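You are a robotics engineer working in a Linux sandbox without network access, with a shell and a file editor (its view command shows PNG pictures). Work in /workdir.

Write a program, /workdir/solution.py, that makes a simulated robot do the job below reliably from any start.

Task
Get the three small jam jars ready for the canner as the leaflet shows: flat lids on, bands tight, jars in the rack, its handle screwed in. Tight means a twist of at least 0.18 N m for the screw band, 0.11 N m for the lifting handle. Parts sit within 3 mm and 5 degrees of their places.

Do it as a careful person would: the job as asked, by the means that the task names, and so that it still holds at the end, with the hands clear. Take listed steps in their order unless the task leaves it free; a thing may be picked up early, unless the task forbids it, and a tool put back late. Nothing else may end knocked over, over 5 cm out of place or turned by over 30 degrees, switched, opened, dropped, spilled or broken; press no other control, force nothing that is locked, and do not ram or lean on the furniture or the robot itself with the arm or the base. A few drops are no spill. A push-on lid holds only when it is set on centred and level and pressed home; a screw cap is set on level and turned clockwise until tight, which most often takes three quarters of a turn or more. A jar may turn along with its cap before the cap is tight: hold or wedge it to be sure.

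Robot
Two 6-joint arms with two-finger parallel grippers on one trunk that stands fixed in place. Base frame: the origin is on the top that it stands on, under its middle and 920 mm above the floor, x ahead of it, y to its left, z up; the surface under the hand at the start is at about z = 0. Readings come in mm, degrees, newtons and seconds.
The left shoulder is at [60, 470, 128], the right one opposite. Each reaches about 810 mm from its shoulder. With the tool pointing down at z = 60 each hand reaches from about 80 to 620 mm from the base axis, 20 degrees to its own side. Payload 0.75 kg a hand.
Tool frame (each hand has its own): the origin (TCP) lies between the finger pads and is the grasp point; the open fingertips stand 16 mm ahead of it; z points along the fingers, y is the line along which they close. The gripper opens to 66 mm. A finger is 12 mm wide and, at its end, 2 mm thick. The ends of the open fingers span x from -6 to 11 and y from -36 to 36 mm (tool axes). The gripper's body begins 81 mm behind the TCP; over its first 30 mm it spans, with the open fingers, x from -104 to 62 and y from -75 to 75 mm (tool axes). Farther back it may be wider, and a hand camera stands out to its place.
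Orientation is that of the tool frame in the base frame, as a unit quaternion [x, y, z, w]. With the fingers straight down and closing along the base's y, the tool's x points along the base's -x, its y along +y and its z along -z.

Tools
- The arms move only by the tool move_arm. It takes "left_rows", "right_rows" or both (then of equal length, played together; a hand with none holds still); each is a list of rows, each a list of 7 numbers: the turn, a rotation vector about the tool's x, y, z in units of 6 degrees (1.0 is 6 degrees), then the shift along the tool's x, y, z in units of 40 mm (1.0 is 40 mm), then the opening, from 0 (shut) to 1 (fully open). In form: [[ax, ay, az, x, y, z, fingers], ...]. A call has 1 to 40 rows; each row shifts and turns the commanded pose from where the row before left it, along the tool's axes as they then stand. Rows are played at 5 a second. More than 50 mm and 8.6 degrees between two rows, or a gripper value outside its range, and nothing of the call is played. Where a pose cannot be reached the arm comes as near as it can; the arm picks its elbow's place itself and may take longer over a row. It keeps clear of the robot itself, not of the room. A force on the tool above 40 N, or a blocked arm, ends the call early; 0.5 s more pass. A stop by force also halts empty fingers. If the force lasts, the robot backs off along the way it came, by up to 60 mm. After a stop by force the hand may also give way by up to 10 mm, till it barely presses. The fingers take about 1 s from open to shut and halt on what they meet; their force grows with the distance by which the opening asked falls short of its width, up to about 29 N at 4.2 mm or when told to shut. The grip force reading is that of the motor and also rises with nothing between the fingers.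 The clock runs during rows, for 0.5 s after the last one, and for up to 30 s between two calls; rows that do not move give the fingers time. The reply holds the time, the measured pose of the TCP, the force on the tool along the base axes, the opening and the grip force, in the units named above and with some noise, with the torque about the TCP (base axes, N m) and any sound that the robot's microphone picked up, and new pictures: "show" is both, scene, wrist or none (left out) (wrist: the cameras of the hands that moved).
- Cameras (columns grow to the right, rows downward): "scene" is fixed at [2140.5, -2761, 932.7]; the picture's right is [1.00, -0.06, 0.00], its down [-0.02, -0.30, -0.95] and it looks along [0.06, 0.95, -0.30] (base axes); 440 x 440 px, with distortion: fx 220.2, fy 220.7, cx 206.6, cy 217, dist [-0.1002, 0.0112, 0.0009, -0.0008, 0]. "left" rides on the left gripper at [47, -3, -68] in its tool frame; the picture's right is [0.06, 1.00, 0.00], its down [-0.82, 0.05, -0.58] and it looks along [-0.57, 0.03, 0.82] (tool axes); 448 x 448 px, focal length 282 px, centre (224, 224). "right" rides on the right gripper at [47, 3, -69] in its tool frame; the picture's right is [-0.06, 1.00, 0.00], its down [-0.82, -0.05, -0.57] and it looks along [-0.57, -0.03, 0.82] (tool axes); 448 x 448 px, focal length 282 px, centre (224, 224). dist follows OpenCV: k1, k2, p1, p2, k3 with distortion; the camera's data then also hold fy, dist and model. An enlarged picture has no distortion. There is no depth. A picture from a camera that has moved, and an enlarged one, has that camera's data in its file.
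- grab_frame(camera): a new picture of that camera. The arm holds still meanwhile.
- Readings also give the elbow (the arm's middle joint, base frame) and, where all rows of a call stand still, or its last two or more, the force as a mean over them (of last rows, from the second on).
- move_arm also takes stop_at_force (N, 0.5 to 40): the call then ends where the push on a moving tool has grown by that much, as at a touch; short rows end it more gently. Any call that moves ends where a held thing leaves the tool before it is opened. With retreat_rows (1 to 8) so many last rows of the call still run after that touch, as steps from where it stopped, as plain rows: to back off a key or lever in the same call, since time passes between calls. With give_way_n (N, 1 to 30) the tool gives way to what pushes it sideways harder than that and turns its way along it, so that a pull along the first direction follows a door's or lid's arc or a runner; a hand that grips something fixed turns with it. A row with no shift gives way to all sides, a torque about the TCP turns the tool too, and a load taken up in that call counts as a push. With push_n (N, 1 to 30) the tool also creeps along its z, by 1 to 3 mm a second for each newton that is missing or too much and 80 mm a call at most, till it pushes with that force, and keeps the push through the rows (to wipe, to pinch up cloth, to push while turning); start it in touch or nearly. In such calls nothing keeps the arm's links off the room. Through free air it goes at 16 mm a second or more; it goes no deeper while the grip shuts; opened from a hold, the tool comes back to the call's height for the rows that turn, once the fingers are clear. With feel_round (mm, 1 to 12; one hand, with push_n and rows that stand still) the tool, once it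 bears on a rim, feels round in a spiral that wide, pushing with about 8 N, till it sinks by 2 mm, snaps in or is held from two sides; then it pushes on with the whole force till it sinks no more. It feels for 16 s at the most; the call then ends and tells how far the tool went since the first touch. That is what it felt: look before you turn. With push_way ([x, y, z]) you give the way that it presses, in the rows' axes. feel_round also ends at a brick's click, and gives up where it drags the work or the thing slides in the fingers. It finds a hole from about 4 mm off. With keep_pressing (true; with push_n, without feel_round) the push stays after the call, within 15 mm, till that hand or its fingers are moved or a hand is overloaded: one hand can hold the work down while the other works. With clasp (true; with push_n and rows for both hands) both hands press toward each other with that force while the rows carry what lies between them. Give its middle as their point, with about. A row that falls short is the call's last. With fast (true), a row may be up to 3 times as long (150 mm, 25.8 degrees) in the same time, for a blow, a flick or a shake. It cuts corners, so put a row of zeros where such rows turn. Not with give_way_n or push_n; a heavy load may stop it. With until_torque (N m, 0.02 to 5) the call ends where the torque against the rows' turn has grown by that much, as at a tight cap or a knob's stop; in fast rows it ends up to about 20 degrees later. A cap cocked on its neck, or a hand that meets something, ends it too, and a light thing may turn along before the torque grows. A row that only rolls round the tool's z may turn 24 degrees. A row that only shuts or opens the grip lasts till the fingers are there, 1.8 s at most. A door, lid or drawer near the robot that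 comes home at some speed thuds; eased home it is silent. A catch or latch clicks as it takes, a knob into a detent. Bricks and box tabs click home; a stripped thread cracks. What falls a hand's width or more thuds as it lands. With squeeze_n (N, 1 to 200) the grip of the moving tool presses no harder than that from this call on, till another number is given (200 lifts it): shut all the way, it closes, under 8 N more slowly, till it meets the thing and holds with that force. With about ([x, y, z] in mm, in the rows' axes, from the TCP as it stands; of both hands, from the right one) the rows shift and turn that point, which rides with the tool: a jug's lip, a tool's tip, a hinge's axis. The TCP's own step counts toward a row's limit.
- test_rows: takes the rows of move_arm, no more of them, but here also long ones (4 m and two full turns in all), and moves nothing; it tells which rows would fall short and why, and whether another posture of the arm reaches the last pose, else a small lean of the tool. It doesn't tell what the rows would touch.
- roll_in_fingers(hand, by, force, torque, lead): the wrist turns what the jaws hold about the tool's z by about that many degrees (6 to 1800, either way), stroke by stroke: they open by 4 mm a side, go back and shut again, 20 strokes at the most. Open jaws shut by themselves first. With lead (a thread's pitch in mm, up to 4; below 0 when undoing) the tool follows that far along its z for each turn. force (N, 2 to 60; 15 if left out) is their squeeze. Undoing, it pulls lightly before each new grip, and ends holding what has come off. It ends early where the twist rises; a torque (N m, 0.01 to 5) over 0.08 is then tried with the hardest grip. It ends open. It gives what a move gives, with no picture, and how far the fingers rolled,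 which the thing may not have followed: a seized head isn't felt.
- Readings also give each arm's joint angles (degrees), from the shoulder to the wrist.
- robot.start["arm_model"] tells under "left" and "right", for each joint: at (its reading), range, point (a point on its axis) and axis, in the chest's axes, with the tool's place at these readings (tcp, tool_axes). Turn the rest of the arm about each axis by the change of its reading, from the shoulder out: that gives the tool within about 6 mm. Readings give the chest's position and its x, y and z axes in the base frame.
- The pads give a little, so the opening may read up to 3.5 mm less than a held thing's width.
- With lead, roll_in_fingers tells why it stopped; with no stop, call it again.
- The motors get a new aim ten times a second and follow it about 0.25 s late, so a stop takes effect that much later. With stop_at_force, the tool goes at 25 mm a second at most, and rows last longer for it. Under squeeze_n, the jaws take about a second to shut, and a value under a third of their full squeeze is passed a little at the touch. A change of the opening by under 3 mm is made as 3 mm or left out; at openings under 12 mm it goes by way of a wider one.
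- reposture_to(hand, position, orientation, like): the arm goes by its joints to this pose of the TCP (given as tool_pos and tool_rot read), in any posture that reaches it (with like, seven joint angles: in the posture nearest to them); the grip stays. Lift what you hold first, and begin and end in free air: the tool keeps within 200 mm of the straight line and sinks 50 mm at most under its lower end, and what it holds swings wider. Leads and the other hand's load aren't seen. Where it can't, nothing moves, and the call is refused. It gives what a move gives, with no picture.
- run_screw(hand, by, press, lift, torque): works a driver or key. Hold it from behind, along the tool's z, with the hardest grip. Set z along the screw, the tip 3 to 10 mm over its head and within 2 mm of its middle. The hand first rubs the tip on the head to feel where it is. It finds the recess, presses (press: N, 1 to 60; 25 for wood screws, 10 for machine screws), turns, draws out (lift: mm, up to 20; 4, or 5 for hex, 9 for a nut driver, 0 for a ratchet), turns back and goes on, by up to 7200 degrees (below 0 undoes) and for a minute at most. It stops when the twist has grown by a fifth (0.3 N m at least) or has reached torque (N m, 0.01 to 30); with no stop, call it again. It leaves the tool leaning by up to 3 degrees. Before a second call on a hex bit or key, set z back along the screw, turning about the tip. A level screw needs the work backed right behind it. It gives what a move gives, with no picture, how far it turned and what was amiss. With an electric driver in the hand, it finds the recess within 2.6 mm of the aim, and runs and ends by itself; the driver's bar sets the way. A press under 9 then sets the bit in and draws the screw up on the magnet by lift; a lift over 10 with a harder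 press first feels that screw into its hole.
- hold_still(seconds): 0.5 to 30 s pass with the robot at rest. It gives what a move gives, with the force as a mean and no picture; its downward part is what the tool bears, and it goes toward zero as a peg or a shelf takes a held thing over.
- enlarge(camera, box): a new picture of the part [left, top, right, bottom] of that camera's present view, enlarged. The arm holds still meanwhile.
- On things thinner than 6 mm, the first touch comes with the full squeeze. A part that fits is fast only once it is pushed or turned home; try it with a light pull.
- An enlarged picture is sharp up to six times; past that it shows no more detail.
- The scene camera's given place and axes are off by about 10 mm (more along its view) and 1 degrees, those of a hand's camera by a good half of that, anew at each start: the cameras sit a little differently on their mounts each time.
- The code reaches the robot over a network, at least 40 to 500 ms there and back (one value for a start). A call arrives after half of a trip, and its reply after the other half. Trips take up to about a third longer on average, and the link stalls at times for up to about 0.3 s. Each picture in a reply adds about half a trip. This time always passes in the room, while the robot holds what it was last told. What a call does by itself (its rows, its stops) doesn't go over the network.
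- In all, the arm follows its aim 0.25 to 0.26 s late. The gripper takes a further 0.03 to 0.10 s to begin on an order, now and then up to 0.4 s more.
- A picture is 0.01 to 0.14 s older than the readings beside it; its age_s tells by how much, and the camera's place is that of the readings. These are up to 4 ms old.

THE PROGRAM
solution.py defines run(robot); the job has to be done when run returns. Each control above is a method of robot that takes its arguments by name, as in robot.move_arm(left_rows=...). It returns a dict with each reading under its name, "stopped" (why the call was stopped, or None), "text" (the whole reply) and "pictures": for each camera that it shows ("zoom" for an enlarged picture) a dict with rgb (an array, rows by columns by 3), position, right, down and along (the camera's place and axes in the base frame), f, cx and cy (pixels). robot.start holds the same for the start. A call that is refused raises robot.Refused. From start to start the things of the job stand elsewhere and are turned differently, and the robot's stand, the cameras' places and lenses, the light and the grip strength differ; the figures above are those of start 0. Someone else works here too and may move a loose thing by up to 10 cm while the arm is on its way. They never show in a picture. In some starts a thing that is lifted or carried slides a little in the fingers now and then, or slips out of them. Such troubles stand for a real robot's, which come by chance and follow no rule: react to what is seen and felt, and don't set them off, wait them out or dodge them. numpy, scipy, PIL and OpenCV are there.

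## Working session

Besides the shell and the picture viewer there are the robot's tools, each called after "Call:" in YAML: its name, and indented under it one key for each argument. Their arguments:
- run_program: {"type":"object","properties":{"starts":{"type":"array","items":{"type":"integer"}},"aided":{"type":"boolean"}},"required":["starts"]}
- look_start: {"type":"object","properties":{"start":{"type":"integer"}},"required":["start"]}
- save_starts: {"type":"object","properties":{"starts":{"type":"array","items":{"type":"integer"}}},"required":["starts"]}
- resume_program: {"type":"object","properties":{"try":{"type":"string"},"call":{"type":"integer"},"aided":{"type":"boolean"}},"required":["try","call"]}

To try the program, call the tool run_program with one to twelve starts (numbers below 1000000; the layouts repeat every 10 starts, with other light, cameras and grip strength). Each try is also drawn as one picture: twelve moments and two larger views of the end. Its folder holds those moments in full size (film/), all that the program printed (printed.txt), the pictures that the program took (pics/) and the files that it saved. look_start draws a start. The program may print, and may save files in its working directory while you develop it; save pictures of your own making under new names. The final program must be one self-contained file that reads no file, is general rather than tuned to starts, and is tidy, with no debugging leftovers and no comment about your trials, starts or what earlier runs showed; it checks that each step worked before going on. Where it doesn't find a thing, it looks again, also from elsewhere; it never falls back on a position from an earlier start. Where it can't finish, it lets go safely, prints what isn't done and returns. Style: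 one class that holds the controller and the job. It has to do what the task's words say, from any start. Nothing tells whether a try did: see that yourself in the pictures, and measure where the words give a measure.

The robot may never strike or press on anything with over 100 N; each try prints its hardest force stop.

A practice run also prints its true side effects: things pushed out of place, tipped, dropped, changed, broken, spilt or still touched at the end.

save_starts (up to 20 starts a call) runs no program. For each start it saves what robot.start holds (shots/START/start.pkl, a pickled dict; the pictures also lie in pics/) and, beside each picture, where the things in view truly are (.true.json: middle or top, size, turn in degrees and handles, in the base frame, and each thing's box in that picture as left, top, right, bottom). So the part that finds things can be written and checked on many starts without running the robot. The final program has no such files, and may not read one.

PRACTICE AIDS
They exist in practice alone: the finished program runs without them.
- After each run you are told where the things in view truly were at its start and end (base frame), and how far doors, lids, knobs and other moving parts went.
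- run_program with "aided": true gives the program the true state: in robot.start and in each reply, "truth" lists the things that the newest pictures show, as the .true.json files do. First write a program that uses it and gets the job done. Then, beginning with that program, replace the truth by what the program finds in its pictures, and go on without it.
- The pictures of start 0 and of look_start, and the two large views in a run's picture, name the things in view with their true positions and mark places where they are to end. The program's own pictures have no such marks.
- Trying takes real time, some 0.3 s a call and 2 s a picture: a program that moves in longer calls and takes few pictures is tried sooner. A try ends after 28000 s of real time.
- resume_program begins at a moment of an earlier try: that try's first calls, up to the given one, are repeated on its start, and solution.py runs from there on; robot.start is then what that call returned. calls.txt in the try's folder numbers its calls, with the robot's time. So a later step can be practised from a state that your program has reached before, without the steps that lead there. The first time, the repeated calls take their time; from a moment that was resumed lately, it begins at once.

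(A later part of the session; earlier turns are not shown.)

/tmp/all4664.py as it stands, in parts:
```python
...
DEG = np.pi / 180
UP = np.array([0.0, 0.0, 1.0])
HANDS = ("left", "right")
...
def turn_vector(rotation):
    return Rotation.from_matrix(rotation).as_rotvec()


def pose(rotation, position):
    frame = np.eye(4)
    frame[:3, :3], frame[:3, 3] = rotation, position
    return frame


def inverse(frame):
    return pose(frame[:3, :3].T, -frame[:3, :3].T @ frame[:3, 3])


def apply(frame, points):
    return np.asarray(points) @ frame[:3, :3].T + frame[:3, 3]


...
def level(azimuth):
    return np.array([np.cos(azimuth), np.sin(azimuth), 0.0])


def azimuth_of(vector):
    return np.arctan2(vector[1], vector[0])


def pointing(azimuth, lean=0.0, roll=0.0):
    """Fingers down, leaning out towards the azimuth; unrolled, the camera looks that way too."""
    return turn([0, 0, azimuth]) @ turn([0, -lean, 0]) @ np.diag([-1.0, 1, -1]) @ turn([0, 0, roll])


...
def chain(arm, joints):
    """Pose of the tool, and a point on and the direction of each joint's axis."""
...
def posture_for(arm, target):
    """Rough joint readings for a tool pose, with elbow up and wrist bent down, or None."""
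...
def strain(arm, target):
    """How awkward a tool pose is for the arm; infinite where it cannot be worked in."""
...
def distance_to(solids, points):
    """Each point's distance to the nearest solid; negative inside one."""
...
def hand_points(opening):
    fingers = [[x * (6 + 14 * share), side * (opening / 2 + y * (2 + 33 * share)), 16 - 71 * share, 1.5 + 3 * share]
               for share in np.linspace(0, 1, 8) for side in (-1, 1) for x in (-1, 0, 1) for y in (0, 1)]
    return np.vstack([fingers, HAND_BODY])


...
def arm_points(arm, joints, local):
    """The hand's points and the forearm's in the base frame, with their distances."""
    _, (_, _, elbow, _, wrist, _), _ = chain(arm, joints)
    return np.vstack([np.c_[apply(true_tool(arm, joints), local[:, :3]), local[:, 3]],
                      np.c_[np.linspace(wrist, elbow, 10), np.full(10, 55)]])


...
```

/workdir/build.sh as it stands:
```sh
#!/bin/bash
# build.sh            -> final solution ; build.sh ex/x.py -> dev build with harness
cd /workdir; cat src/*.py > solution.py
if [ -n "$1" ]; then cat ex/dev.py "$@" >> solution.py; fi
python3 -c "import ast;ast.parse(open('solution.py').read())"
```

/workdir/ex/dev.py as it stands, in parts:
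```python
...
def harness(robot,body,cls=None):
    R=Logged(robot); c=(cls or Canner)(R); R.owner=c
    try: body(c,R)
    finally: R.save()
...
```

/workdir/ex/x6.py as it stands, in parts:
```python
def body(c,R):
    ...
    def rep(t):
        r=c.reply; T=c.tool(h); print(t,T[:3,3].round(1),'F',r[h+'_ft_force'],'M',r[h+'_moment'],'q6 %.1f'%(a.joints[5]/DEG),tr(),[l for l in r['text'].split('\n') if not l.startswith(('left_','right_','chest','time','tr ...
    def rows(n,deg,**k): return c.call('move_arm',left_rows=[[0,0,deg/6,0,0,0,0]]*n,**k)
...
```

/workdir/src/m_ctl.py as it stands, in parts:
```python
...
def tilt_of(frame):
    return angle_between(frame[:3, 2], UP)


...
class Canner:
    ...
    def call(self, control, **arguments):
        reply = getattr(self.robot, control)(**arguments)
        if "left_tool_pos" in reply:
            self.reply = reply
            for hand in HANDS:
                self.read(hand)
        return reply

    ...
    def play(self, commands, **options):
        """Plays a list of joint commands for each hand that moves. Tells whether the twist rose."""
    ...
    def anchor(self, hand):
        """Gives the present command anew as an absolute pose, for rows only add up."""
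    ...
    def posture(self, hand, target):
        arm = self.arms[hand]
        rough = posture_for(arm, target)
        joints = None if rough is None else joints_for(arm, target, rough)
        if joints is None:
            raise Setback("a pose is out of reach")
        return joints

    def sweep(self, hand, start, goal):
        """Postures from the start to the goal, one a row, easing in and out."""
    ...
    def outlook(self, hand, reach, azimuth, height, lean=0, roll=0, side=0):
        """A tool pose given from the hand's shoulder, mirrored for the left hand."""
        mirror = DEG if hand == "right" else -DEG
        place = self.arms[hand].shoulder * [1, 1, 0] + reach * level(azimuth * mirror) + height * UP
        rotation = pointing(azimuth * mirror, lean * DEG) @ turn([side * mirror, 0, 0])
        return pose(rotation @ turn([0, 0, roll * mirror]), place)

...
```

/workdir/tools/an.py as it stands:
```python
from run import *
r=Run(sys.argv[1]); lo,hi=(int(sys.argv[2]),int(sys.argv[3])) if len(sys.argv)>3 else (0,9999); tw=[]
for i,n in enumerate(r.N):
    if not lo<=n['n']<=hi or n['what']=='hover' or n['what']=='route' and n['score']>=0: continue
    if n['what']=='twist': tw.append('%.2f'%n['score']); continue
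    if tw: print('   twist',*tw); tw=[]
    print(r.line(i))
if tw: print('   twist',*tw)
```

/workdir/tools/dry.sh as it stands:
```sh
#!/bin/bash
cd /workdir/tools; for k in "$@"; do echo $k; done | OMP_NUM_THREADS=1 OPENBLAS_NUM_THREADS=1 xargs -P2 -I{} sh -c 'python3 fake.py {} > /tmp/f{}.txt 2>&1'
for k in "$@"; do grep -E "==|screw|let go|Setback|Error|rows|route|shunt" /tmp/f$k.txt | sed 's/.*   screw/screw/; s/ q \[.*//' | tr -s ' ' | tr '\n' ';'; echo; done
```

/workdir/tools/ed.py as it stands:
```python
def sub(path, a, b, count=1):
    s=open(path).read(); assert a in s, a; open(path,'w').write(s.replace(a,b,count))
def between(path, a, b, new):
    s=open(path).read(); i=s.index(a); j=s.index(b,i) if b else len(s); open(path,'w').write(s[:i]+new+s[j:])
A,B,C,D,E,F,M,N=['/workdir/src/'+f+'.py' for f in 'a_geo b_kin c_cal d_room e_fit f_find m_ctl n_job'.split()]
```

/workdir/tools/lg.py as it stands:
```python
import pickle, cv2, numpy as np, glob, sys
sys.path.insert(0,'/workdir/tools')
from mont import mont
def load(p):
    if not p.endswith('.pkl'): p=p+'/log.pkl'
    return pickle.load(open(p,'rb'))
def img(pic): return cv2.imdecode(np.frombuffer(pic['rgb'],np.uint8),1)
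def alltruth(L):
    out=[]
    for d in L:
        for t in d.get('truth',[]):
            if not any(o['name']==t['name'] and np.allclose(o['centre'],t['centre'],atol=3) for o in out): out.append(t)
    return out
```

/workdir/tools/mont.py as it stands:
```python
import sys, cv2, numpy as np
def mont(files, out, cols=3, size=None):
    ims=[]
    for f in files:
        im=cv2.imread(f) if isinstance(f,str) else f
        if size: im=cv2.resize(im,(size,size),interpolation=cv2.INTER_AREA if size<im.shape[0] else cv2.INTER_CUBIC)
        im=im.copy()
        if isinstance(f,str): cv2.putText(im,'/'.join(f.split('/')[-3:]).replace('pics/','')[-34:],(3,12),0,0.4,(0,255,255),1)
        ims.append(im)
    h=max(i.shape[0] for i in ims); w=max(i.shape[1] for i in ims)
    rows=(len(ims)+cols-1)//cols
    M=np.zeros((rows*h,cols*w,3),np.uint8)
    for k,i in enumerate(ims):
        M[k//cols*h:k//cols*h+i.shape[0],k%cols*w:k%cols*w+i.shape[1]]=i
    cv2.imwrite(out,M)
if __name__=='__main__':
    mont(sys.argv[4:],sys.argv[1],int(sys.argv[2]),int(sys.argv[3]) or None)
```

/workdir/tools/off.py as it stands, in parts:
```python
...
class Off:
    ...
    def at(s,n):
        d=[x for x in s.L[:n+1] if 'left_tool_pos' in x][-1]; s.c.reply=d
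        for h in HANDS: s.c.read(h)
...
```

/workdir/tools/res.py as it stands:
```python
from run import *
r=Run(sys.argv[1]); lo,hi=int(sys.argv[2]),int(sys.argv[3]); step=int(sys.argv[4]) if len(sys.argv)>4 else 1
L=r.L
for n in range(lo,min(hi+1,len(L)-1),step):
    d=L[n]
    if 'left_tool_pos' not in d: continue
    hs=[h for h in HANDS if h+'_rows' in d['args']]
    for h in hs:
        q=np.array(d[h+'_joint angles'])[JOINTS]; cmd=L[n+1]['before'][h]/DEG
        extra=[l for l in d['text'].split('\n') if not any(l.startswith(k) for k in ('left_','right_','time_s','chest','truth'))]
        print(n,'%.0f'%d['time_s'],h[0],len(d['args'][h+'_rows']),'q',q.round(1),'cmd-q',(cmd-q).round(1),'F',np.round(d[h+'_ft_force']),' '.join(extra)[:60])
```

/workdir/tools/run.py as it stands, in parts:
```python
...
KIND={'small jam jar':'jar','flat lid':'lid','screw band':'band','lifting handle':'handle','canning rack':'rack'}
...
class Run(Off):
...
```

Call:
run_program:
  starts: [50,51,52,53,54,55,56,57,58,59]
  aided: true

```text
start 50: the program ran to its end; ended at 1892 s after 935 calls; force stops 0; side effects: none; picture: runs/023_start50/film.png
truly, at the start (base frame, mm): band board middle [166.0, 200.0, 12.0], turned 96.0 degrees; jam board middle [187.0, -243.0, 20.0], turned 97.0 degrees
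truly, at the end (base frame, mm): canning rack middle [156.0, -19.0, 17.0], turned 92.0 degrees; small jam jar middle [107.0, -21.0, 46.0], turned -66.0 degrees; flat lid middle [178.0, 25.0, 84.0], turned -118.0 degrees; small jam jar middle [178.0, 25.0, 46.0], turned -159.0 degrees; flat lid middle [182.0, -59.0, 84.0], turned -96.0 degrees; small jam jar middle [182.0, -59.0, 46.0], turned -24.0 degrees; flat lid middle [107.0, -21.0, 84.0], turned 106.0 degrees; screw band middle [182.0, -59.0, 81.0], turned 142.0 degrees; screw band middle [178.0, 25.0, 81.0], turned 88.0 degrees; screw band middle [107.0, -21.0, 81.0], turned 5.0 degrees; lifting handle middle [156.0, -19.0, 89.0], turned 97.0 degrees; jam board middle [188.0, -243.0, 20.0], turned 97.0 degrees; band board middle [166.0, 200.0, 12.0], turned 96.0 degrees

start 51: the program ran to its end; ended at 2079 s after 962 calls; force stops 0; side effects: none; picture: runs/023_start51/film.png
truly, at the start (base frame, mm): flat lid middle [256.0, -235.0, 26.0], turned -90.0 degrees; flat lid middle [341.0, -235.0, 26.0], turned -90.0 degrees; screw band middle [263.0, -420.0, 8.0], turned 165.0 degrees; screw band middle [348.0, -311.0, 18.0], turned 59.0 degrees; band board middle [256.0, -285.0, 12.0], turned -90.0 degrees; canning rack leaflet middle [575.0, -245.0, 133.0], turned -86.0 degrees
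truly, at the end (base frame, mm): canning rack middle [261.0, -75.0, 17.0], turned -99.0 degrees; small jam jar middle [242.0, -31.0, 46.0], turned -32.0 degrees; flat lid middle [229.0, -112.0, 84.0], turned 82.0 degrees; small jam jar middle [307.0, -84.0, 46.0], turned -140.0 degrees; flat lid middle [242.0, -30.0, 84.0], turned 126.0 degrees; small jam jar middle [229.0, -113.0, 46.0], turned 164.0 degrees; flat lid middle [307.0, -84.0, 84.0], turned 92.0 degrees; screw band middle [307.0, -84.0, 81.0], turned 64.0 degrees; screw band middle [229.0, -113.0, 81.0], turned -108.0 degrees; screw band middle [242.0, -31.0, 81.0], turned 128.0 degrees; lifting handle middle [261.0, -75.0, 89.0], turned -110.0 degrees; band board middle [256.0, -285.0, 12.0], turned -90.0 degrees; canning rack leaflet middle [575.0, -245.0, 133.0], turned -86.0 degrees; jam board middle [236.0, 150.0, 20.0], turned -90.0 degrees

start 52: the program ran to its end; ended at 1185 s after 533 calls; force stops 0; side effects: none; picture: runs/023_start52/film.png
truly, at the start (base frame, mm): canning rack middle [144.0, -30.0, 17.0], turned 90.0 degrees; band board middle [110.0, 191.0, 12.0], turned 80.0 degrees; jam board middle [161.0, -232.0, 20.0], turned 91.0 degrees
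truly, at the end (base frame, mm): 
Setback: stopped in row 34 (left hand): the held thing left the tool; the commanded pose is now the measured one
  at call 269 mount carry travel drive play
Setback: the lid is not where it was
  at call 357 mount locate
Setback: the lid cannot be taken to its place
  at call 445 mount shunt
Setback: the lid is not where it was
  at call 533 mount locate

start 53: the program ran to its end; ended at 1071 s after 471 calls; force stops 0; side effects: none; picture: runs/023_start53/film.png
truly, at the start (base frame, mm): canning rack middle [261.0, -69.0, 17.0], turned -93.0 degrees; small jam jar middle [244.0, 280.0, 42.0], turned -140.0 degrees; flat lid middle [282.0, -275.0, 26.0], turned -88.0 degrees; small jam jar middle [271.0, 190.0, 48.0], turned -90.0 degrees; flat lid middle [367.0, -273.0, 26.0], turned -88.0 degrees; screw band middle [418.0, -451.0, 8.0], turned 11.0 degrees; screw band middle [405.0, -113.0, 8.0], turned 150.0 degrees; band board middle [284.0, -325.0, 12.0], turned -88.0 degrees; canning rack leaflet middle [578.0, -264.0, 133.0], turned -88.0 degrees
truly, at the end (base frame, mm): canning rack middle [261.0, -69.0, 17.0], turned -93.0 degrees; small jam jar middle [310.0, -72.0, 46.0], turned 139.0 degrees; flat lid middle [306.0, -132.0, 10.0], turned -80.0 degrees; small jam jar middle [240.0, -27.0, 46.0], turned -119.0 degrees; flat lid middle [239.0, -27.0, 84.0], turned -48.0 degrees; small jam jar middle [236.0, -110.0, 46.0], turned -40.0 degrees; flat lid middle [236.0, -110.0, 84.0], turned -68.0 degrees; lifting handle middle [271.0, 90.0, 75.0], turned -90.0 degrees; jam board middle [236.0, 150.0, 20.0], turned -90.0 degrees; canning rack leaflet middle [578.0, -264.0, 133.0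], turned -88.0 degrees
Setback: stopped in row 11 (right hand): the held thing left the tool; the commanded pose is now the measured one
  at call 232 mount carry travel drive play
Setback: no lid is to be seen
  at call 342 mount
Setback: no lid is to be seen
  at call 408 mount
Setback: no lid is to be seen
  at call 471 mount

start 54: the program ran to its end; ended at 1135 s after 503 calls; force stops 0; side effects: none; picture: runs/023_start54/film.png
truly, at the start (base frame, mm): canning rack middle [271.0, -66.0, 17.0], turned -90.0 degrees; small jam jar middle [65.0, 88.0, 41.0], turned 180.0 degrees; flat lid middle [160.0, -272.0, 26.0], turned -76.0 degrees; small jam jar middle [256.0, 275.0, 42.0], turned 34.0 degrees; flat lid middle [242.0, -252.0, 26.0], turned -76.0 degrees; small jam jar middle [249.0, 185.0, 48.0], turned -99.0 degrees; flat lid middle [325.0, -232.0, 26.0], turned -76.0 degrees; screw band middle [222.0, -343.0, 18.0], turned 18.0 degrees; screw band middle [194.0, -454.0, 8.0], turned -114.0 degrees; screw band middle [316.0, -382.0, 18.0], turned 68.0 degrees; lifting handle middle [234.0, 86.0, 75.0], turned -99.0 degrees; band board middle [254.0, -301.0, 12.0], turned -76.0 degrees; canning rack leaflet middle [572.0, -278.0, 133.0], turned -85.0 degrees; jam board middle [208.0, 151.0, 20.0], turned -99.0 degrees
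truly, at the end (base frame, mm): canning rack middle [271.0, -66.0, 17.0], turned -90.0 degrees; small jam jar middle [318.0, -64.0, 46.0], turned -110.0 degrees; flat lid middle [318.0, -64.0, 84.0], turned -107.0 degrees; small jam jar middle [247.0, -23.0, 46.0], turned 65.0 degrees; flat lid middle [301.0, -126.0, 10.0], turned -66.0 degrees; small jam jar middle [248.0, -108.0, 46.0], turned -32.0 degrees; flat lid middle [246.0, -23.0, 84.0], turned -27.0 degrees; screw band middle [222.0, -343.0, 18.0], turned 18.0 degrees; screw band middle [194.0, -454.0, 8.0], turned -114.0 degrees; screw band middle [316.0, -382.0, 18.0], turned 68.0 degrees; lifting handle middle [234.0, 86.0, 75.0], turned -99.0 degrees; band board middle [254.0, -301.0, 12.0], turned -76.0 degrees; jam board middle [208.0, 151.0, 20.0], turned -99.0 degrees; canning rack leaflet middle [572.0, -278.0, 133.0], turned -85.0 degrees
Setback: stopped in row 9 (right hand): the held thing left the tool; the commanded pose is now the measured one
  at call 238 mount carry travel drive play
Setback: no lid is to be seen
  at call 355 mount
Setback: the lid is not where it was
  at call 437 mount locate
Setback: no lid is to be seen
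  at call 503 mount

start 55: the program ran to its end; ended at 1782 s after 778 calls; force stops 0; side effects: none; picture: runs/023_start55/film.png
truly, at the start (base frame, mm): canning rack middle [256.0, -70.0, 17.0], turned -90.0 degrees; flat lid middle [256.0, -235.0, 26.0], turned -90.0 degrees; flat lid middle [341.0, -235.0, 26.0], turned -90.0 degrees; screw band middle [360.0, -416.0, 8.0], turned 7.0 degrees; screw band middle [399.0, -140.0, 8.0], turned 147.0 degrees; band board middle [256.0, -285.0, 12.0], turned -90.0 degrees; jam board middle [202.0, 150.0, 20.0], turned -93.0 degrees; canning rack leaflet middle [574.0, -265.0, 133.0], turned -93.0 degrees
truly, at the end (base frame, mm): canning rack middle [256.0, -71.0, 17.0], turned -90.0 degrees; small jam jar middle [304.0, -70.0, 46.0], turned 2.0 degrees; flat lid middle [304.0, -70.0, 84.0], turned -109.0 degrees; small jam jar middle [231.0, -29.0, 46.0], turned -13.0 degrees; flat lid middle [231.0, -29.0, 84.0], turned 136.0 degrees; small jam jar middle [233.0, -111.0, 46.0], turned -13.0 degrees; screw band middle [125.0, -348.0, 15.0], turned -146.0 degrees; screw band middle [360.0, -416.0, 8.0], turned 7.0 degrees; screw band middle [231.0, -29.0, 81.0], turned 176.0 degrees; lifting handle middle [234.0, 88.0, 75.0], turned -93.0 degrees; band board middle [256.0, -285.0, 12.0], turned -90.0 degrees; jam board middle [202.0, 150.0, 20.0], turned -93.0 degrees; canning rack leaflet middle [574.0, -265.0, 133.0], turned -93.0 degrees
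Setback: the hand is held off its place
  at call 493 mount pick take_hold settle
Setback: the hand is held off its place
  at call 588 mount pick take_hold settle
Setback: the hand is held off its place
  at call 683 mount pick take_hold settle
Setback: the hand is held off its place
  at call 778 mount pick take_hold settle

start 56: the program ran to its end; ended at 634 s after 285 calls; force stops 0; side effects: none; picture: runs/023_start56/film.png
truly, at the start (base frame, mm): canning rack middle [151.0, -44.0, 17.0], turned 90.0 degrees; screw band middle [255.0, 252.0, 14.0], turned 91.0 degrees; band board middle [130.0, 169.0, 12.0], turned 91.0 degrees; jam board middle [160.0, -247.0, 20.0], turned 90.0 degrees
truly, at the end (base frame, mm): canning rack middle [151.0, -44.0, 17.0], turned 90.0 degrees; small jam jar middle [205.0, -414.0, 28.0], turned 173.0 degrees; flat lid middle [216.0, 120.0, 26.0], turned 91.0 degrees; flat lid middle [131.0, 119.0, 26.0], turned 91.0 degrees; small jam jar middle [125.0, -286.0, 48.0], turned 90.0 degrees; screw band middle [255.0, 252.0, 14.0], turned 91.0 degrees; jam board middle [160.0, -247.0, 20.0], turned 90.0 degrees; band board middle [130.0, 169.0, 12.0], turned 91.0 degrees
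Setback: the hand is held off its place
  at call 42 mount pick take_hold settle
Setback: the hand is held off its place
  at call 162 mount pick take_hold settle
Setback: row 1 steps farther than a row can; nothing moved
  at call 164 recover glide drive play call f call _answer
Setback: the hand is held off its place
  at call 284 mount pick take_hold settle

start 57: the program ran to its end; ended at 1410 s after 722 calls; force stops 0; side effects: none; picture: runs/023_start57/film.png
truly, at the start (base frame, mm): canning rack middle [150.0, -32.0, 17.0], turned 90.0 degrees; small jam jar middle [272.0, -366.0, 43.0], turned -97.0 degrees; screw band middle [262.0, 282.0, 18.0], turned 121.0 degrees; jam board middle [189.0, -237.0, 20.0], turned 89.0 degrees; band board middle [164.0, 219.0, 12.0], turned 108.0 degrees
truly, at the end (base frame, mm): canning rack middle [150.0, -31.0, 17.0], turned 90.0 degrees; small jam jar middle [174.0, 10.0, 46.0], turned 102.0 degrees; flat lid middle [174.0, 10.0, 84.0], turned 69.0 degrees; small jam jar middle [174.0, -74.0, 46.0], turned -42.0 degrees; screw band middle [127.0, 323.0, 14.0], turned -125.0 degrees; band board middle [164.0, 219.0, 12.0], turned 108.0 degrees; canning rack leaflet middle [-168.0, 150.0, 133.0], turned 88.0 degrees; jam board middle [189.0, -237.0, 20.0], turned 89.0 degrees
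Setback: the jar is not where it was
  at call 134 mount pick take_hold confirm
Setback: the hand is held off its place
  at call 720 mount pick take_hold settle
Setback: row 1 steps farther than a row can; nothing moved
  at call 720 recover relax drive play call f call _answer
Setback: row 1 steps farther than a row can; nothing moved
  at call 720 recover relax drive play call f call _answer

start 58: the program ran to its end; ended at 904 s after 431 calls; force stops 0; side effects: none; picture: runs/023_start58/film.png
truly, at the start (base frame, mm): canning rack middle [237.0, -77.0, 17.0], turned -88.0 degrees; flat lid middle [256.0, -235.0, 26.0], turned -90.0 degrees; flat lid middle [341.0, -235.0, 26.0], turned -90.0 degrees; screw band middle [256.0, -330.0, 18.0], turned -90.0 degrees; screw band middle [382.0, -421.0, 8.0], turned 113.0 degrees; band board middle [256.0, -285.0, 12.0], turned -90.0 degrees; canning rack leaflet middle [555.0, -242.0, 133.0], turned -84.0 degrees
truly, at the end (base frame, mm): canning rack middle [237.0, -77.0, 17.0], turned -88.0 degrees; small jam jar middle [82.0, 325.0, 28.0], turned 102.0 degrees; flat lid middle [171.0, -235.0, 26.0], turned -90.0 degrees; small jam jar middle [215.0, -119.0, 46.0], turned 129.0 degrees; flat lid middle [256.0, -235.0, 26.0], turned -90.0 degrees; small jam jar middle [284.0, -75.0, 46.0], turned -56.0 degrees; flat lid middle [341.0, -235.0, 26.0], turned -90.0 degrees; screw band middle [209.0, -415.0, 8.0], turned 146.0 degrees; screw band middle [256.0, -330.0, 18.0], turned -90.0 degrees; screw band middle [382.0, -421.0, 8.0], turned 113.0 degrees; jam board middle [241.0, 140.0, 20.0], turned -88.0 degrees; band board middle [256.0, -285.0, 12.0], turned -90.0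 degrees; canning rack leaflet middle [555.0, -242.0, 133.0], turned -84.0 degrees
Setback: stopped in row 9 (left hand): the held thing left the tool; the commanded pose is now the measured one
  at call 142 mount pick lift glide drive play
Setback: the jar is not where it was
  at call 234 mount locate
Setback: the jar is not where it was
  at call 326 mount locate
Setback: the hand is held off its place
  at call 431 mount pick take_hold settle

start 59: the program ran to its end; ended at 2208 s after 1122 calls; force stops 0; side effects: none; picture: runs/023_start59/film.png
truly, at the start (base frame, mm): canning rack middle [280.0, -28.0, 17.0], turned -91.0 degrees; flat lid middle [255.0, -207.0, 26.0], turned -96.0 degrees; flat lid middle [339.0, -215.0, 26.0], turned -96.0 degrees; screw band middle [265.0, -391.0, 8.0], turned -159.0 degrees; screw band middle [398.0, -316.0, 8.0], turned -19.0 degrees; jam board middle [216.0, 199.0, 20.0], turned -100.0 degrees; band board middle [250.0, -256.0, 12.0], turned -96.0 degrees; canning rack leaflet middle [580.0, -227.0, 133.0], turned -92.0 degrees
truly, at the end (base frame, mm): canning rack middle [285.0, -21.0, 17.0], turned -92.0 degrees; small jam jar middle [263.0, 23.0, 46.0], turned 167.0 degrees; flat lid middle [258.0, -61.0, 84.0], turned 128.0 degrees; small jam jar middle [259.0, -61.0, 46.0], turned -14.0 degrees; flat lid middle [263.0, 23.0, 84.0], turned 104.0 degrees; small jam jar middle [334.0, -23.0, 46.0], turned 104.0 degrees; flat lid middle [334.0, -23.0, 84.0], turned 128.0 degrees; screw band middle [334.0, -23.0, 81.0], turned -26.0 degrees; screw band middle [259.0, -61.0, 81.0], turned -23.0 degrees; screw band middle [263.0, 23.0, 81.0], turned -15.0 degrees; lifting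 handle middle [313.0, -62.0, 27.0], turned -149.0 degrees; band board middle [250.0, -256.0, 12.0], turned -96.0 degrees; jam board middle [216.0, 198.0, 20.0], turned -100.0 degrees; canning rack leaflet middle [580.0, -227.0, 133.0], turned -92.0 degrees
Setback: the jar does not go down into its place
  at call 90 mount put set_down
Could not put back the jar: no way to set down the jar
Setback: the handle is not where it was put
  at call 988 mount put
Setback: no handle is to be seen
  at call 1055 mount
Setback: no handle is to be seen
  at call 1122 mount
```

```bash
cd /workdir
cd tools; cat > tr.py <<'EOF'
# trajectory of truth of one kind over calls
from run import *
r=Run(sys.argv[1]); kind=sys.argv[2]; lo,hi=int(sys.argv[3]),int(sys.argv[4]); last=[]
for d in r.L[lo:hi]:
    for t in d.get('truth',[]):
        if KIND.get(t['name'])==kind:
            key=(np.round(t['centre']).tolist(),t['tilt'])
            if all(np.linalg.norm(np.subtract(key[0],k[0]))>3 or abs(key[1]-k[1])>3 for k in last): last.append(key); print(d['n'],key,t['yaw'],end=' | ')
print()
for n in r.N:
    if n['what']=='setback' and 'left the tool' in n['extra']:
        d=r.L[n['n']]; print('slip',n['n'],[(h,d[h+'_tool_pos']) for h in HANDS if h+'_rows' in d['args']],[l for l in d['text'].split('\n') if 'sound' in l or 'hud' in l])
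EOF
for s in 52 53 54; do python3 tr.py 023_start$s lid 0 400; done; python3 tr.py 023_start58 jar 0 400; python3 tr.py 023_start59 handle 0 1200; python3 an.py 023_start52 255 540
```

```text
4 ([102.0, 141.0, 26.0], 0) 80.0 | 4 ([18.0, 156.0, 26.0], 0) 80.0 | 5 ([185.0, 127.0, 26.0], 0) 80.0 | 177 ([185.0, 127.0, 64.0], 0) 80.0 | 179 ([170.0, -71.0, 124.0], 1) 70.0 | 182 ([168.0, -70.0, 87.0], 1) 70.0 | 185 ([167.0, -70.0, 94.0], 1) 70.0 | 189 ([168.0, -72.0, 84.0], 0) 69.0 | 222 ([102.0, 142.0, 64.0], 0) 80.0 | 224 ([99.0, -32.0, 124.0], 1) 110.0 | 227 ([97.0, -31.0, 93.0], 0) 110.0 | 230 ([97.0, -31.0, 87.0], 0) 110.0 | 232 ([97.0, -32.0, 84.0], 0) 111.0 | 267 ([18.0, 156.0, 66.0], 0) 81.0 | 
slip 269 [('left', [306.2, 391.2, 301.7])] ['heard: thud']
0 ([282.0, -275.0, 26.0], 0) -88.0 | 0 ([367.0, -273.0, 26.0], 0) -88.0 | 3 ([197.0, -278.0, 26.0], 0) -88.0 | 186 ([281.0, -275.0, 66.0], 0) -88.0 | 188 ([239.0, -26.0, 126.0], 1) -48.0 | 191 ([239.0, -28.0, 92.0], 0) -48.0 | 195 ([239.0, -27.0, 88.0], 0) -48.0 | 197 ([239.0, -27.0, 84.0], 0) -48.0 | 230 ([198.0, -278.0, 67.0], 0) -88.0 | 232 ([306.0, -132.0, 10.0], 180) -80.0 | 322 ([367.0, -273.0, 65.0], 0) -88.0 | 324 ([237.0, -111.0, 123.0], 0) -68.0 | 327 ([236.0, -111.0, 93.0], 0) -68.0 | 331 ([236.0, -110.0, 87.0], 1) -68.0 | 
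slip 232 [('right', [300.2, -101.1, 135.4])] []
0 ([160.0, -272.0, 26.0], 0) -76.0 | 0 ([242.0, -252.0, 26.0], 0) -76.0 | 0 ([325.0, -232.0, 26.0], 0) -76.0 | 193 ([325.0, -233.0, 64.0], 0) -76.0 | 195 ([246.0, -23.0, 123.0], 1) -26.0 | 198 ([247.0, -23.0, 93.0], 1) -26.0 | 201 ([246.0, -23.0, 88.0], 1) -27.0 | 203 ([246.0, -23.0, 84.0], 0) -27.0 | 236 ([243.0, -252.0, 66.0], 0) -77.0 | 238 ([301.0, -126.0, 10.0], 0) -66.0 | 328 ([159.0, -272.0, 66.0], 0) -76.0 | 330 ([318.0, -64.0, 123.0], 1) -106.0 | 333 ([317.0, -64.0, 93.0], 1) -107.0 | 336 ([318.0, -65.0, 89.0], 1) -107.0 | 346 ([318.0, -64.0, 84.0], 0) -107.0 | 
slip 238 [('right', [303.7, -94.2, 132.5])] []
4 ([79.0, 188.0, 38.0], 0) 29.0 | 4 ([274.0, 181.0, 48.0], 0) -88.0 | 5 ([106.0, -32.0, 38.0], 0) 179.0 | 39 ([107.0, -32.0, 121.0], 1) 179.0 | 41 ([215.0, -119.0, 133.0], 1) 129.0 | 44 ([214.0, -121.0, 70.0], 0) 129.0 | 51 ([215.0, -119.0, 73.0], 0) 129.0 | 54 ([215.0, -119.0, 46.0], 0) 129.0 | 92 ([275.0, 183.0, 133.0], 1) -88.0 | 94 ([286.0, -75.0, 134.0], 0) -56.0 | 97 ([285.0, -75.0, 72.0], 0) -56.0 | 102 ([284.0, -76.0, 76.0], 0) -56.0 | 106 ([285.0, -75.0, 46.0], 0) -56.0 | 142 ([82.0, 325.0, 28.0], 90) 102.0 | 
slip 142 [('left', [70.3, 188.3, 129.1])] []
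4 ([239.0, 133.0, 75.0], 0) -100.0 | 939 ([241.0, 134.0, 147.0], 0) -100.0 | 941 ([285.0, -22.0, 166.0], 0) -100.0 | 944 ([284.0, -21.0, 100.0], 1) -100.0 | 948 ([284.0, -20.0, 105.0], 1) -100.0 | 965 ([284.0, -18.0, 101.0], 4) -100.0 | 968 ([285.0, -17.0, 105.0], 4) -100.0 | 969 ([285.0, -17.0, 94.0], 5) -100.0 | 971 ([313.0, -62.0, 27.0], 102) -149.0 | 
88[258] locate jar 0.68 [169.8 14.3 8.1] t0.3 err[-0.5 -0.2 0.1]/t0 d[-0.5 -0.1 -0.4]
90[263] confirm lid 0.61 [ 17.3 155.8 24.1] t0.0 err[-1. -0.1 0.3]/t0 d[-0.2 0.2 -0.3]
92[269] setback 0.00 <run_path>.Setback: stopped in row 34 (left hand): the held thing left the tool; the commanded pose is now the measured one
94[285] stock 0.00
98[295] locate rack 0.61 [147.1 -27.6 -0. ] t0.2 d[0.1 0.6 0.2]
101[303] locate lid 0.70 [172.2 -69.2 82.1] t1.1 d[ 0.3 -0.2 0.3]
105[313] locate jar 0.75 [170.2 14.3 8.1] t0.1 d[-0.3 -0.1 0.1]
109[323] locate lid 0.72 [100. -30.4 82.4] t0.9 d[ 0.7 -1.9 0.4]
112[331] locate handle 0.26 [145.4 -28.9 25.7] t0.2 d[-1.7 -1.3 -0.2]
115[339] locate handle 0.30 [142.1 -29.4 28.1] t0.4 d[-5. -1.8 2.2]
119[349] locate lid 0.25 [ -9.7 233.2 10.9] t8.3 d[-2. 0.3 -1.8]
122[357] locate lid 0.25 [ -8.6 231.1 12.7] t10.1 d[-0.9 -1.8 0.1]
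123[357] setback 0.00 <run_path>.Setback: the lid is not where it was
125[373] stock 0.00
129[383] locate rack 0.66 [147.1 -27.6 -0. ] t0.2 d[0.2 0.6 0.4]
132[391] locate lid 0.69 [172. -69.3 82.4] t1.0 d[ 0.2 -0.2 0.6]
136[401] locate jar 0.67 [170.2 14.2 8.1] t0.2 d[-0.3 -0.1 0.1]
140[411] locate lid 0.65 [100. -30.3 82.4] t0.9 d[ 0.8 -1.6 0.4]
143[419] locate handle 0.36 [162.2 -22. 26.1] t8.2 d[15.1 5.7 0.1]
146[427] locate handle 0.26 [146. -26.6 24.5] t0.3 d[-1.1 1.1 -1.5]
150[437] locate lid 0.30 [293.4 325.5 -1.5] t1.4 d[0. 0. 0.6]
153[445] locate lid 0.40 [293.7 325.6 -1.4] t0.2 d[0.3 0.1 0.7]
154[445] setback 0.00 <run_path>.Setback: the lid cannot be taken to its place
156[461] stock 0.00
160[471] locate rack 0.64 [147.2 -27.6 -0.4] t0.2 d[ 0.1 0.5 -0. ]
163[479] locate lid 0.75 [172. -69.3 82.3] t0.4 d[ 0. -0.1 0.9]
167[489] locate jar 0.70 [169.7 13.9 7.7] t0.3 d[-0.9 -0.4 -0. ]
171[499] locate lid 0.64 [100. -30.2 82.1] t1.5 d[ 0.6 -1.5 0.4]
174[507] locate handle 0.26 [148.9 -25.9 22.1] t0.2 d[ 1.7 1.8 -3.5]
177[515] locate handle 0.30 [150.9 -29.3 28.2] t0.2 d[ 3.7 -1.5 2.6]
181[525] locate lid 0.38 [293.5 325.5 -1.4] t0.3 d[ 0.1 -0.1 0.1]
184[533] locate lid 0.37 [293.7 325.4 -1.2] t0.3 d[ 0.3 -0.3 0.3]
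185[533] setback 0.00 <run_path>.Setback: the lid is not where it was
```

```bash
cd /workdir/tools; python3 res.py 023_start56 31 36 | cut -c1-150; python3 res.py 023_start55 483 487| cut -c1-150;  python3 res.py 023_start57 710 714| cut -c1-150; python3 res.py 023_start58 421 425| cut -c1-150; python3 - <<'EOF'
from lg import *
import collections,re
C=collections.Counter()
for s in range(50,60):
  L=load('/workdir/runs/023_start%d'%s)
  for d in L[1:]:
    for l in d['text'].split('\n'):
        C[re.sub(r'[-\d\.]+','#',l)[:230]]+=1
for k,v in C.most_common():
    if not k.startswith(('left_','right_','chest','time','left joints','right joints')): print(v,k)
EOF
```

```text
31 106 r 33 q [-33.4 -20.5 146.3  25.6  79.3  54.7] cmd-q [-0.6 -1.   0.2  0.2 -0.1 -0.4] F [ 6. -4. -0.] right joints allow a turn about the tool's z
32 106 r 1 q [-33.4 -20.5 146.4  25.6  79.2  54.7] cmd-q [-0.6 -1.   0.1  0.2 -0.  -0.4] F [ 6. -2. -0.] right joints allow a turn about the tool's z 
34 108 r 5 q [-33.2 -20.5 147.   25.9  78.5  54.6] cmd-q [ 2.7  2.2  3.4  2.  -5.3 -0.6] F [ 2. -3.  2.] right hand out of reach, approached as far as
35 109 r 4 q [-33.5 -20.5 147.   25.8  78.7  54.5] cmd-q [ 3.2  2.4  3.5  2.3 -5.7 -0.6] F [ 2. -2.  2.] right joints allow a turn about the tool's z 
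36 110 r 4 q [-33.3 -20.5 146.9  25.9  78.9  54.5] cmd-q [ 3.1  2.7  3.8  2.3 -6.  -0.7] F [ 1. -3.  3.] right joints allow a turn about the tool's z 
483 1056 r 1 q [ 73.1 -32.9 150.   -6.1  66.5  45.7] cmd-q [ 0.9 -2.2  2.2 -0.8 -0.7  3.5] F [2. 6. 1.] right joints allow a turn about the tool's z o
485 1057 r 6 q [ 72.5 -30.3 150.6  -6.4  63.5  44.7] cmd-q [ 0.1  0.9  5.2 -1.4 -5.3  4.8] F [ 0. -1.  4.] right hand out of reach, approached as far 
486 1059 r 5 q [ 72.9 -29.9 150.5  -6.4  63.5  44.5] cmd-q [ 0.1  0.6  5.4 -1.5 -5.5  5.2] F [-0.  1.  4.] right joints allow a turn about the tool's 
487 1061 r 5 q [ 72.8 -29.9 150.5  -6.7  63.4  44.6] cmd-q [-0.2  0.6  5.6 -1.5 -5.7  5.2] F [-1.  0.  3.] right joints allow a turn about the tool's 
710 1395 l 1 q [ 51.1 -35.2 153.4   9.3  57.8  22.6] cmd-q [ 0.  -0.9  0.1  0.3 -0.4 -0.1] F [ 3. -5.  1.] left joints allow a turn about the tool's z
712 1396 l 5 q [ 51.1 -35.2 153.7   9.3  57.2  22.5] cmd-q [ 2.   5.9  2.9  1.4 -7.7 -0.2] F [ 2. -4.  2.] left hand out of reach, approached as far a
713 1398 l 5 q [ 51.5 -36.9 153.6   9.6  58.3  23.6] cmd-q [ 1.8  7.7  3.2  1.4 -9.  -0.8] F [ 1. -0.  4.] left joints allow a turn about the tool's z
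714 1399 l 6 q [ 51.2 -37.6 153.5   9.7  59.   23. ] cmd-q [ 2.2  8.6  3.4  1.4 -9.8 -0.7] F [-1.  2.  4.] left joints allow a turn about the tool's z
421 895 l 1 q [ 23.6  -8.1 141.8  29.8  83.1  25.7] cmd-q [-0.3 -1.3  0.1  0.2 -0.1  0.2] F [ 6. -3. -2.] left joints allow a turn about the tool's z 
423 897 l 5 q [ 25.2  -7.5 144.5  31.2  79.5  25.2] cmd-q [ 1.2  0.3  1.6  0.8 -1.8 -0.3] F [2. 0. 5.] left hand out of reach, approached as far as th
424 898 l 2 q [ 25.3  -7.5 144.7  31.4  79.3  25. ] cmd-q [ 1.2 -0.4  1.6  0.8 -1.8 -0.1] F [ 4. -2.  1.] left joints allow a turn about the tool's z 
425 898 l 2 q [ 25.4  -7.5 144.8  31.5  79.3  25. ] cmd-q [ 1.3 -0.4  1.6  0.8 -1.9  0.1] F [ 6. -1.  0.] left joints allow a turn about the tool's z 
784 # times; it has an f, cx and cy of its own
413 head pan, tilt: [#, #]
284 taken
13 right hand out of reach, approached as far as the arm can: row # (row #: the arm would meet the robot's body; short by # mm and # degrees)
10 stopped in row # (right hand): the torque grew by the amount asked; the commanded pose is now the measured one
4 stopped in row # (left hand): the torque grew by the amount asked; the commanded pose is now the measured one
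3 left hand out of reach, approached as far as the arm can: row # (row #: the arm would meet the robot's body; short by # mm and # degrees)
2 stopped in row # (left hand): the held thing left the tool; the commanded pose is now the measured one
2 stopped in row # (right hand): the held thing left the tool; the commanded pose is now the measured one
1 heard: thud
```

```bash
cd /workdir/tools; python3 - <<'EOF'
from run import *
for name,n,h in (('023_start56',36,'right'),('023_start55',487,'right'),('023_start57',714,'left'),('023_start58',425,'left')):
    r=Run(name); r.at(n); a=r.c.arms[h]; T,P,A=chain(a,a.joints); b=a.shoulder*[1,1,0]
    rz=lambda p:(round(np.linalg.norm((p-b)[:2])),round(p[2]))
    print(name,'wrist',rz(P[4]),'elbow',rz(P[2]),'motor',rz(apply(T,[0,0,-150])),'rail',rz(apply(T,[0,0,-90])),'tcp',rz(T[:3,3]),'tilt',round(180-tilt_of(T)/DEG))
print([k for k in r.L[423] if not k.startswith(('left','right'))], r.L[423]['stopped'])
print([l for l in r.L[423]['text'].split('\n') if 'reach' in l]); print(a.points-b)
EOF
grep -rn "test_rows" ../ex/*.py | head -3
```

```text
023_start56 wrist (192, 252) elbow (50, 430) motor (175, 211) rail (159, 161) tcp (146, 87) tilt 34
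023_start55 wrist (160, 265) elbow (98, 418) motor (157, 216) rail (153, 156) tcp (149, 67) tilt 7
023_start57 wrist (134, 271) elbow (135, 402) motor (139, 222) rail (145, 163) tcp (156, 74) tilt 10
023_start58 wrist (223, 213) elbow (20, 433) motor (201, 178) rail (179, 135) tcp (162, 72) tilt 45
['stopped', 'text', 'time_s', 'chest position', 'chest axes', 'truth', 'pics', 'call', 'args', 'n', 'tag', 'before', 'errors'] None
["left hand out of reach, approached as far as the arm can: row 3 (row 3: the arm would meet the robot's body; short by 5.0 mm and 0.0 degrees)"]
[[  0.     0.    79.8 ]
 [  0.     0.   127.8 ]
 [-44.9    0.12 430.4 ]
 [146.3   -0.26 489.3 ]
 [241.8   -0.5  518.7 ]
 [241.    -0.3  414.  ]]
```

```bash
cd /workdir && cat > ex/y1.py <<'EOF'


def body(c,R):
    rng=np.random.default_rng(int(abs(R.start['left_tool_pos'][0])*10)); out=[]
    for hand in HANDS:
        a=c.arms[hand]; c.anchor(hand); c.play({hand:c.sweep(hand,a.command,c.posture(hand,c.outlook(hand,260,30,200)))}); C=chain(a,a.command)[0]
        local=hand_points(66); room=SimpleNamespace(solids=c.body,boards=[],other=[]); k=0
        while k<130:
            az=rng.uniform(-30,110)*DEG*(1 if hand=='right' else -1)
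            if k<95: p=a.shoulder*[1,1,0]+rng.uniform(110,260)*level(az)+rng.uniform(10,200)*UP
            else: p=rng.uniform(70,190)*level(rng.uniform(-110,110)*DEG)+rng.uniform(10,200)*UP; az=azimuth_of(p-a.shoulder)
            T=pose(pointing(az+rng.uniform(-90,90)*DEG,rng.uniform(-30,65)*DEG,rng.uniform(-170,170)*DEG*rng.choice([0.1,1])),p)
            if np.isinf(strain(a,T)): continue
            q=posture_for(a,T); P=arm_points(a,q,local); g=(distance_to(c.body,P[:,:3])-P[:,3]).min()
            if not -5<g<70 or P[:len(local),2].min()<0: continue
            S=inverse(C)@T; row=[*(turn_vector(S[:3,:3])/(6*DEG)).tolist(),*(S[:3,3]/40).tolist(),1.0]
            try: t=R.r.test_rows(**{hand+'_rows':[row]})['text']
            except R.Refused as e: t='REF '+str(e)
            out.append((hand,T,q,g,t)); k+=1
    pickle.dump(out,open('probe.pkl','wb'))
    for o in out[:4]: print(round(o[3]),o[4][:400])
def run(robot): harness(robot,body)
EOF
./build.sh ex/y1.py
```

```text
(no output)
```

Call:
run_program:
  starts: [50,51,53]
  aided: true

```text
start 50: the program ran to its end; ended at 36 s after 264 calls; force stops 0; side effects: none; picture: runs/024_start50/film.png
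truly, at the start (base frame, mm): band board middle [166.0, 200.0, 12.0], turned 96.0 degrees; jam board middle [187.0, -243.0, 20.0], turned 97.0 degrees
truly, at the end (base frame, mm): small jam jar middle [327.0, -220.0, 38.0], turned -46.0 degrees; jam board middle [187.0, -243.0, 20.0], turned 97.0 degrees; band board middle [166.0, 200.0, 12.0], turned 96.0 degrees
58 every row is in reach
29 every row is in reach
28 every row is in reach
18 every row is in reach

start 51: the program ran to its end; ended at 98 s after 264 calls; force stops 0; side effects: none; picture: runs/024_start51/film.png
truly, at the start (base frame, mm): flat lid middle [256.0, -235.0, 26.0], turned -90.0 degrees; flat lid middle [341.0, -235.0, 26.0], turned -90.0 degrees; screw band middle [263.0, -420.0, 8.0], turned 165.0 degrees; screw band middle [348.0, -311.0, 18.0], turned 59.0 degrees; band board middle [256.0, -285.0, 12.0], turned -90.0 degrees; canning rack leaflet middle [575.0, -245.0, 133.0], turned -86.0 degrees
truly, at the end (base frame, mm): canning rack middle [260.0, -73.0, 17.0], turned -99.0 degrees; flat lid middle [171.0, -235.0, 26.0], turned -90.0 degrees; flat lid middle [256.0, -235.0, 26.0], turned -90.0 degrees; flat lid middle [341.0, -235.0, 26.0], turned -90.0 degrees; screw band middle [263.0, -420.0, 8.0], turned 165.0 degrees; screw band middle [348.0, -311.0, 18.0], turned 59.0 degrees; band board middle [256.0, -285.0, 12.0], turned -90.0 degrees; jam board middle [236.0, 150.0, 20.0], turned -90.0 degrees; canning rack leaflet middle [575.0, -245.0, 133.0], turned -86.0 degrees
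11 every row is in reach
11 every row is in reach
19 every row is in reach
4 left hand would fall short: row 1 (row 1: the arm would meet the robot's body; short by 22.0 mm and 11.0 degrees; no clear posture reaches the last pose from here; it does with the tool turned by [26.0, 15.0, 0.0] degrees about the base axes)

start 53: the program ran to its end; ended at 75 s after 264 calls; force stops 0; side effects: none; picture: runs/024_start53/film.png
truly, at the start (base frame, mm): canning rack middle [261.0, -69.0, 17.0], turned -93.0 degrees; small jam jar middle [244.0, 280.0, 42.0], turned -140.0 degrees; flat lid middle [282.0, -275.0, 26.0], turned -88.0 degrees; small jam jar middle [271.0, 190.0, 48.0], turned -90.0 degrees; flat lid middle [367.0, -273.0, 26.0], turned -88.0 degrees; screw band middle [418.0, -451.0, 8.0], turned 11.0 degrees; screw band middle [405.0, -113.0, 8.0], turned 150.0 degrees; band board middle [284.0, -325.0, 12.0], turned -88.0 degrees; canning rack leaflet middle [578.0, -264.0, 133.0], turned -88.0 degrees
truly, at the end (base frame, mm): canning rack middle [261.0, -69.0, 17.0], turned -93.0 degrees; flat lid middle [197.0, -278.0, 26.0], turned -88.0 degrees; small jam jar middle [244.0, 280.0, 42.0], turned -140.0 degrees; flat lid middle [282.0, -275.0, 26.0], turned -88.0 degrees; small jam jar middle [271.0, 190.0, 48.0], turned -90.0 degrees; flat lid middle [367.0, -273.0, 26.0], turned -88.0 degrees; screw band middle [418.0, -451.0, 8.0], turned 11.0 degrees; screw band middle [184.0, -356.0, 18.0], turned -96.0 degrees; screw band middle [405.0, -113.0, 8.0], turned 150.0 degrees; band board middle [284.0, -325.0, 12.0], turned -88.0 degrees; jam board middle [236.0, 150.0, 20.0], turned -90.0 degrees; canning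 rack leaflet middle [578.0, -264.0, 133.0], turned -88.0 degrees
7 every row is in reach
0 every row is in reach
45 every row is in reach
64 every row is in reach
```

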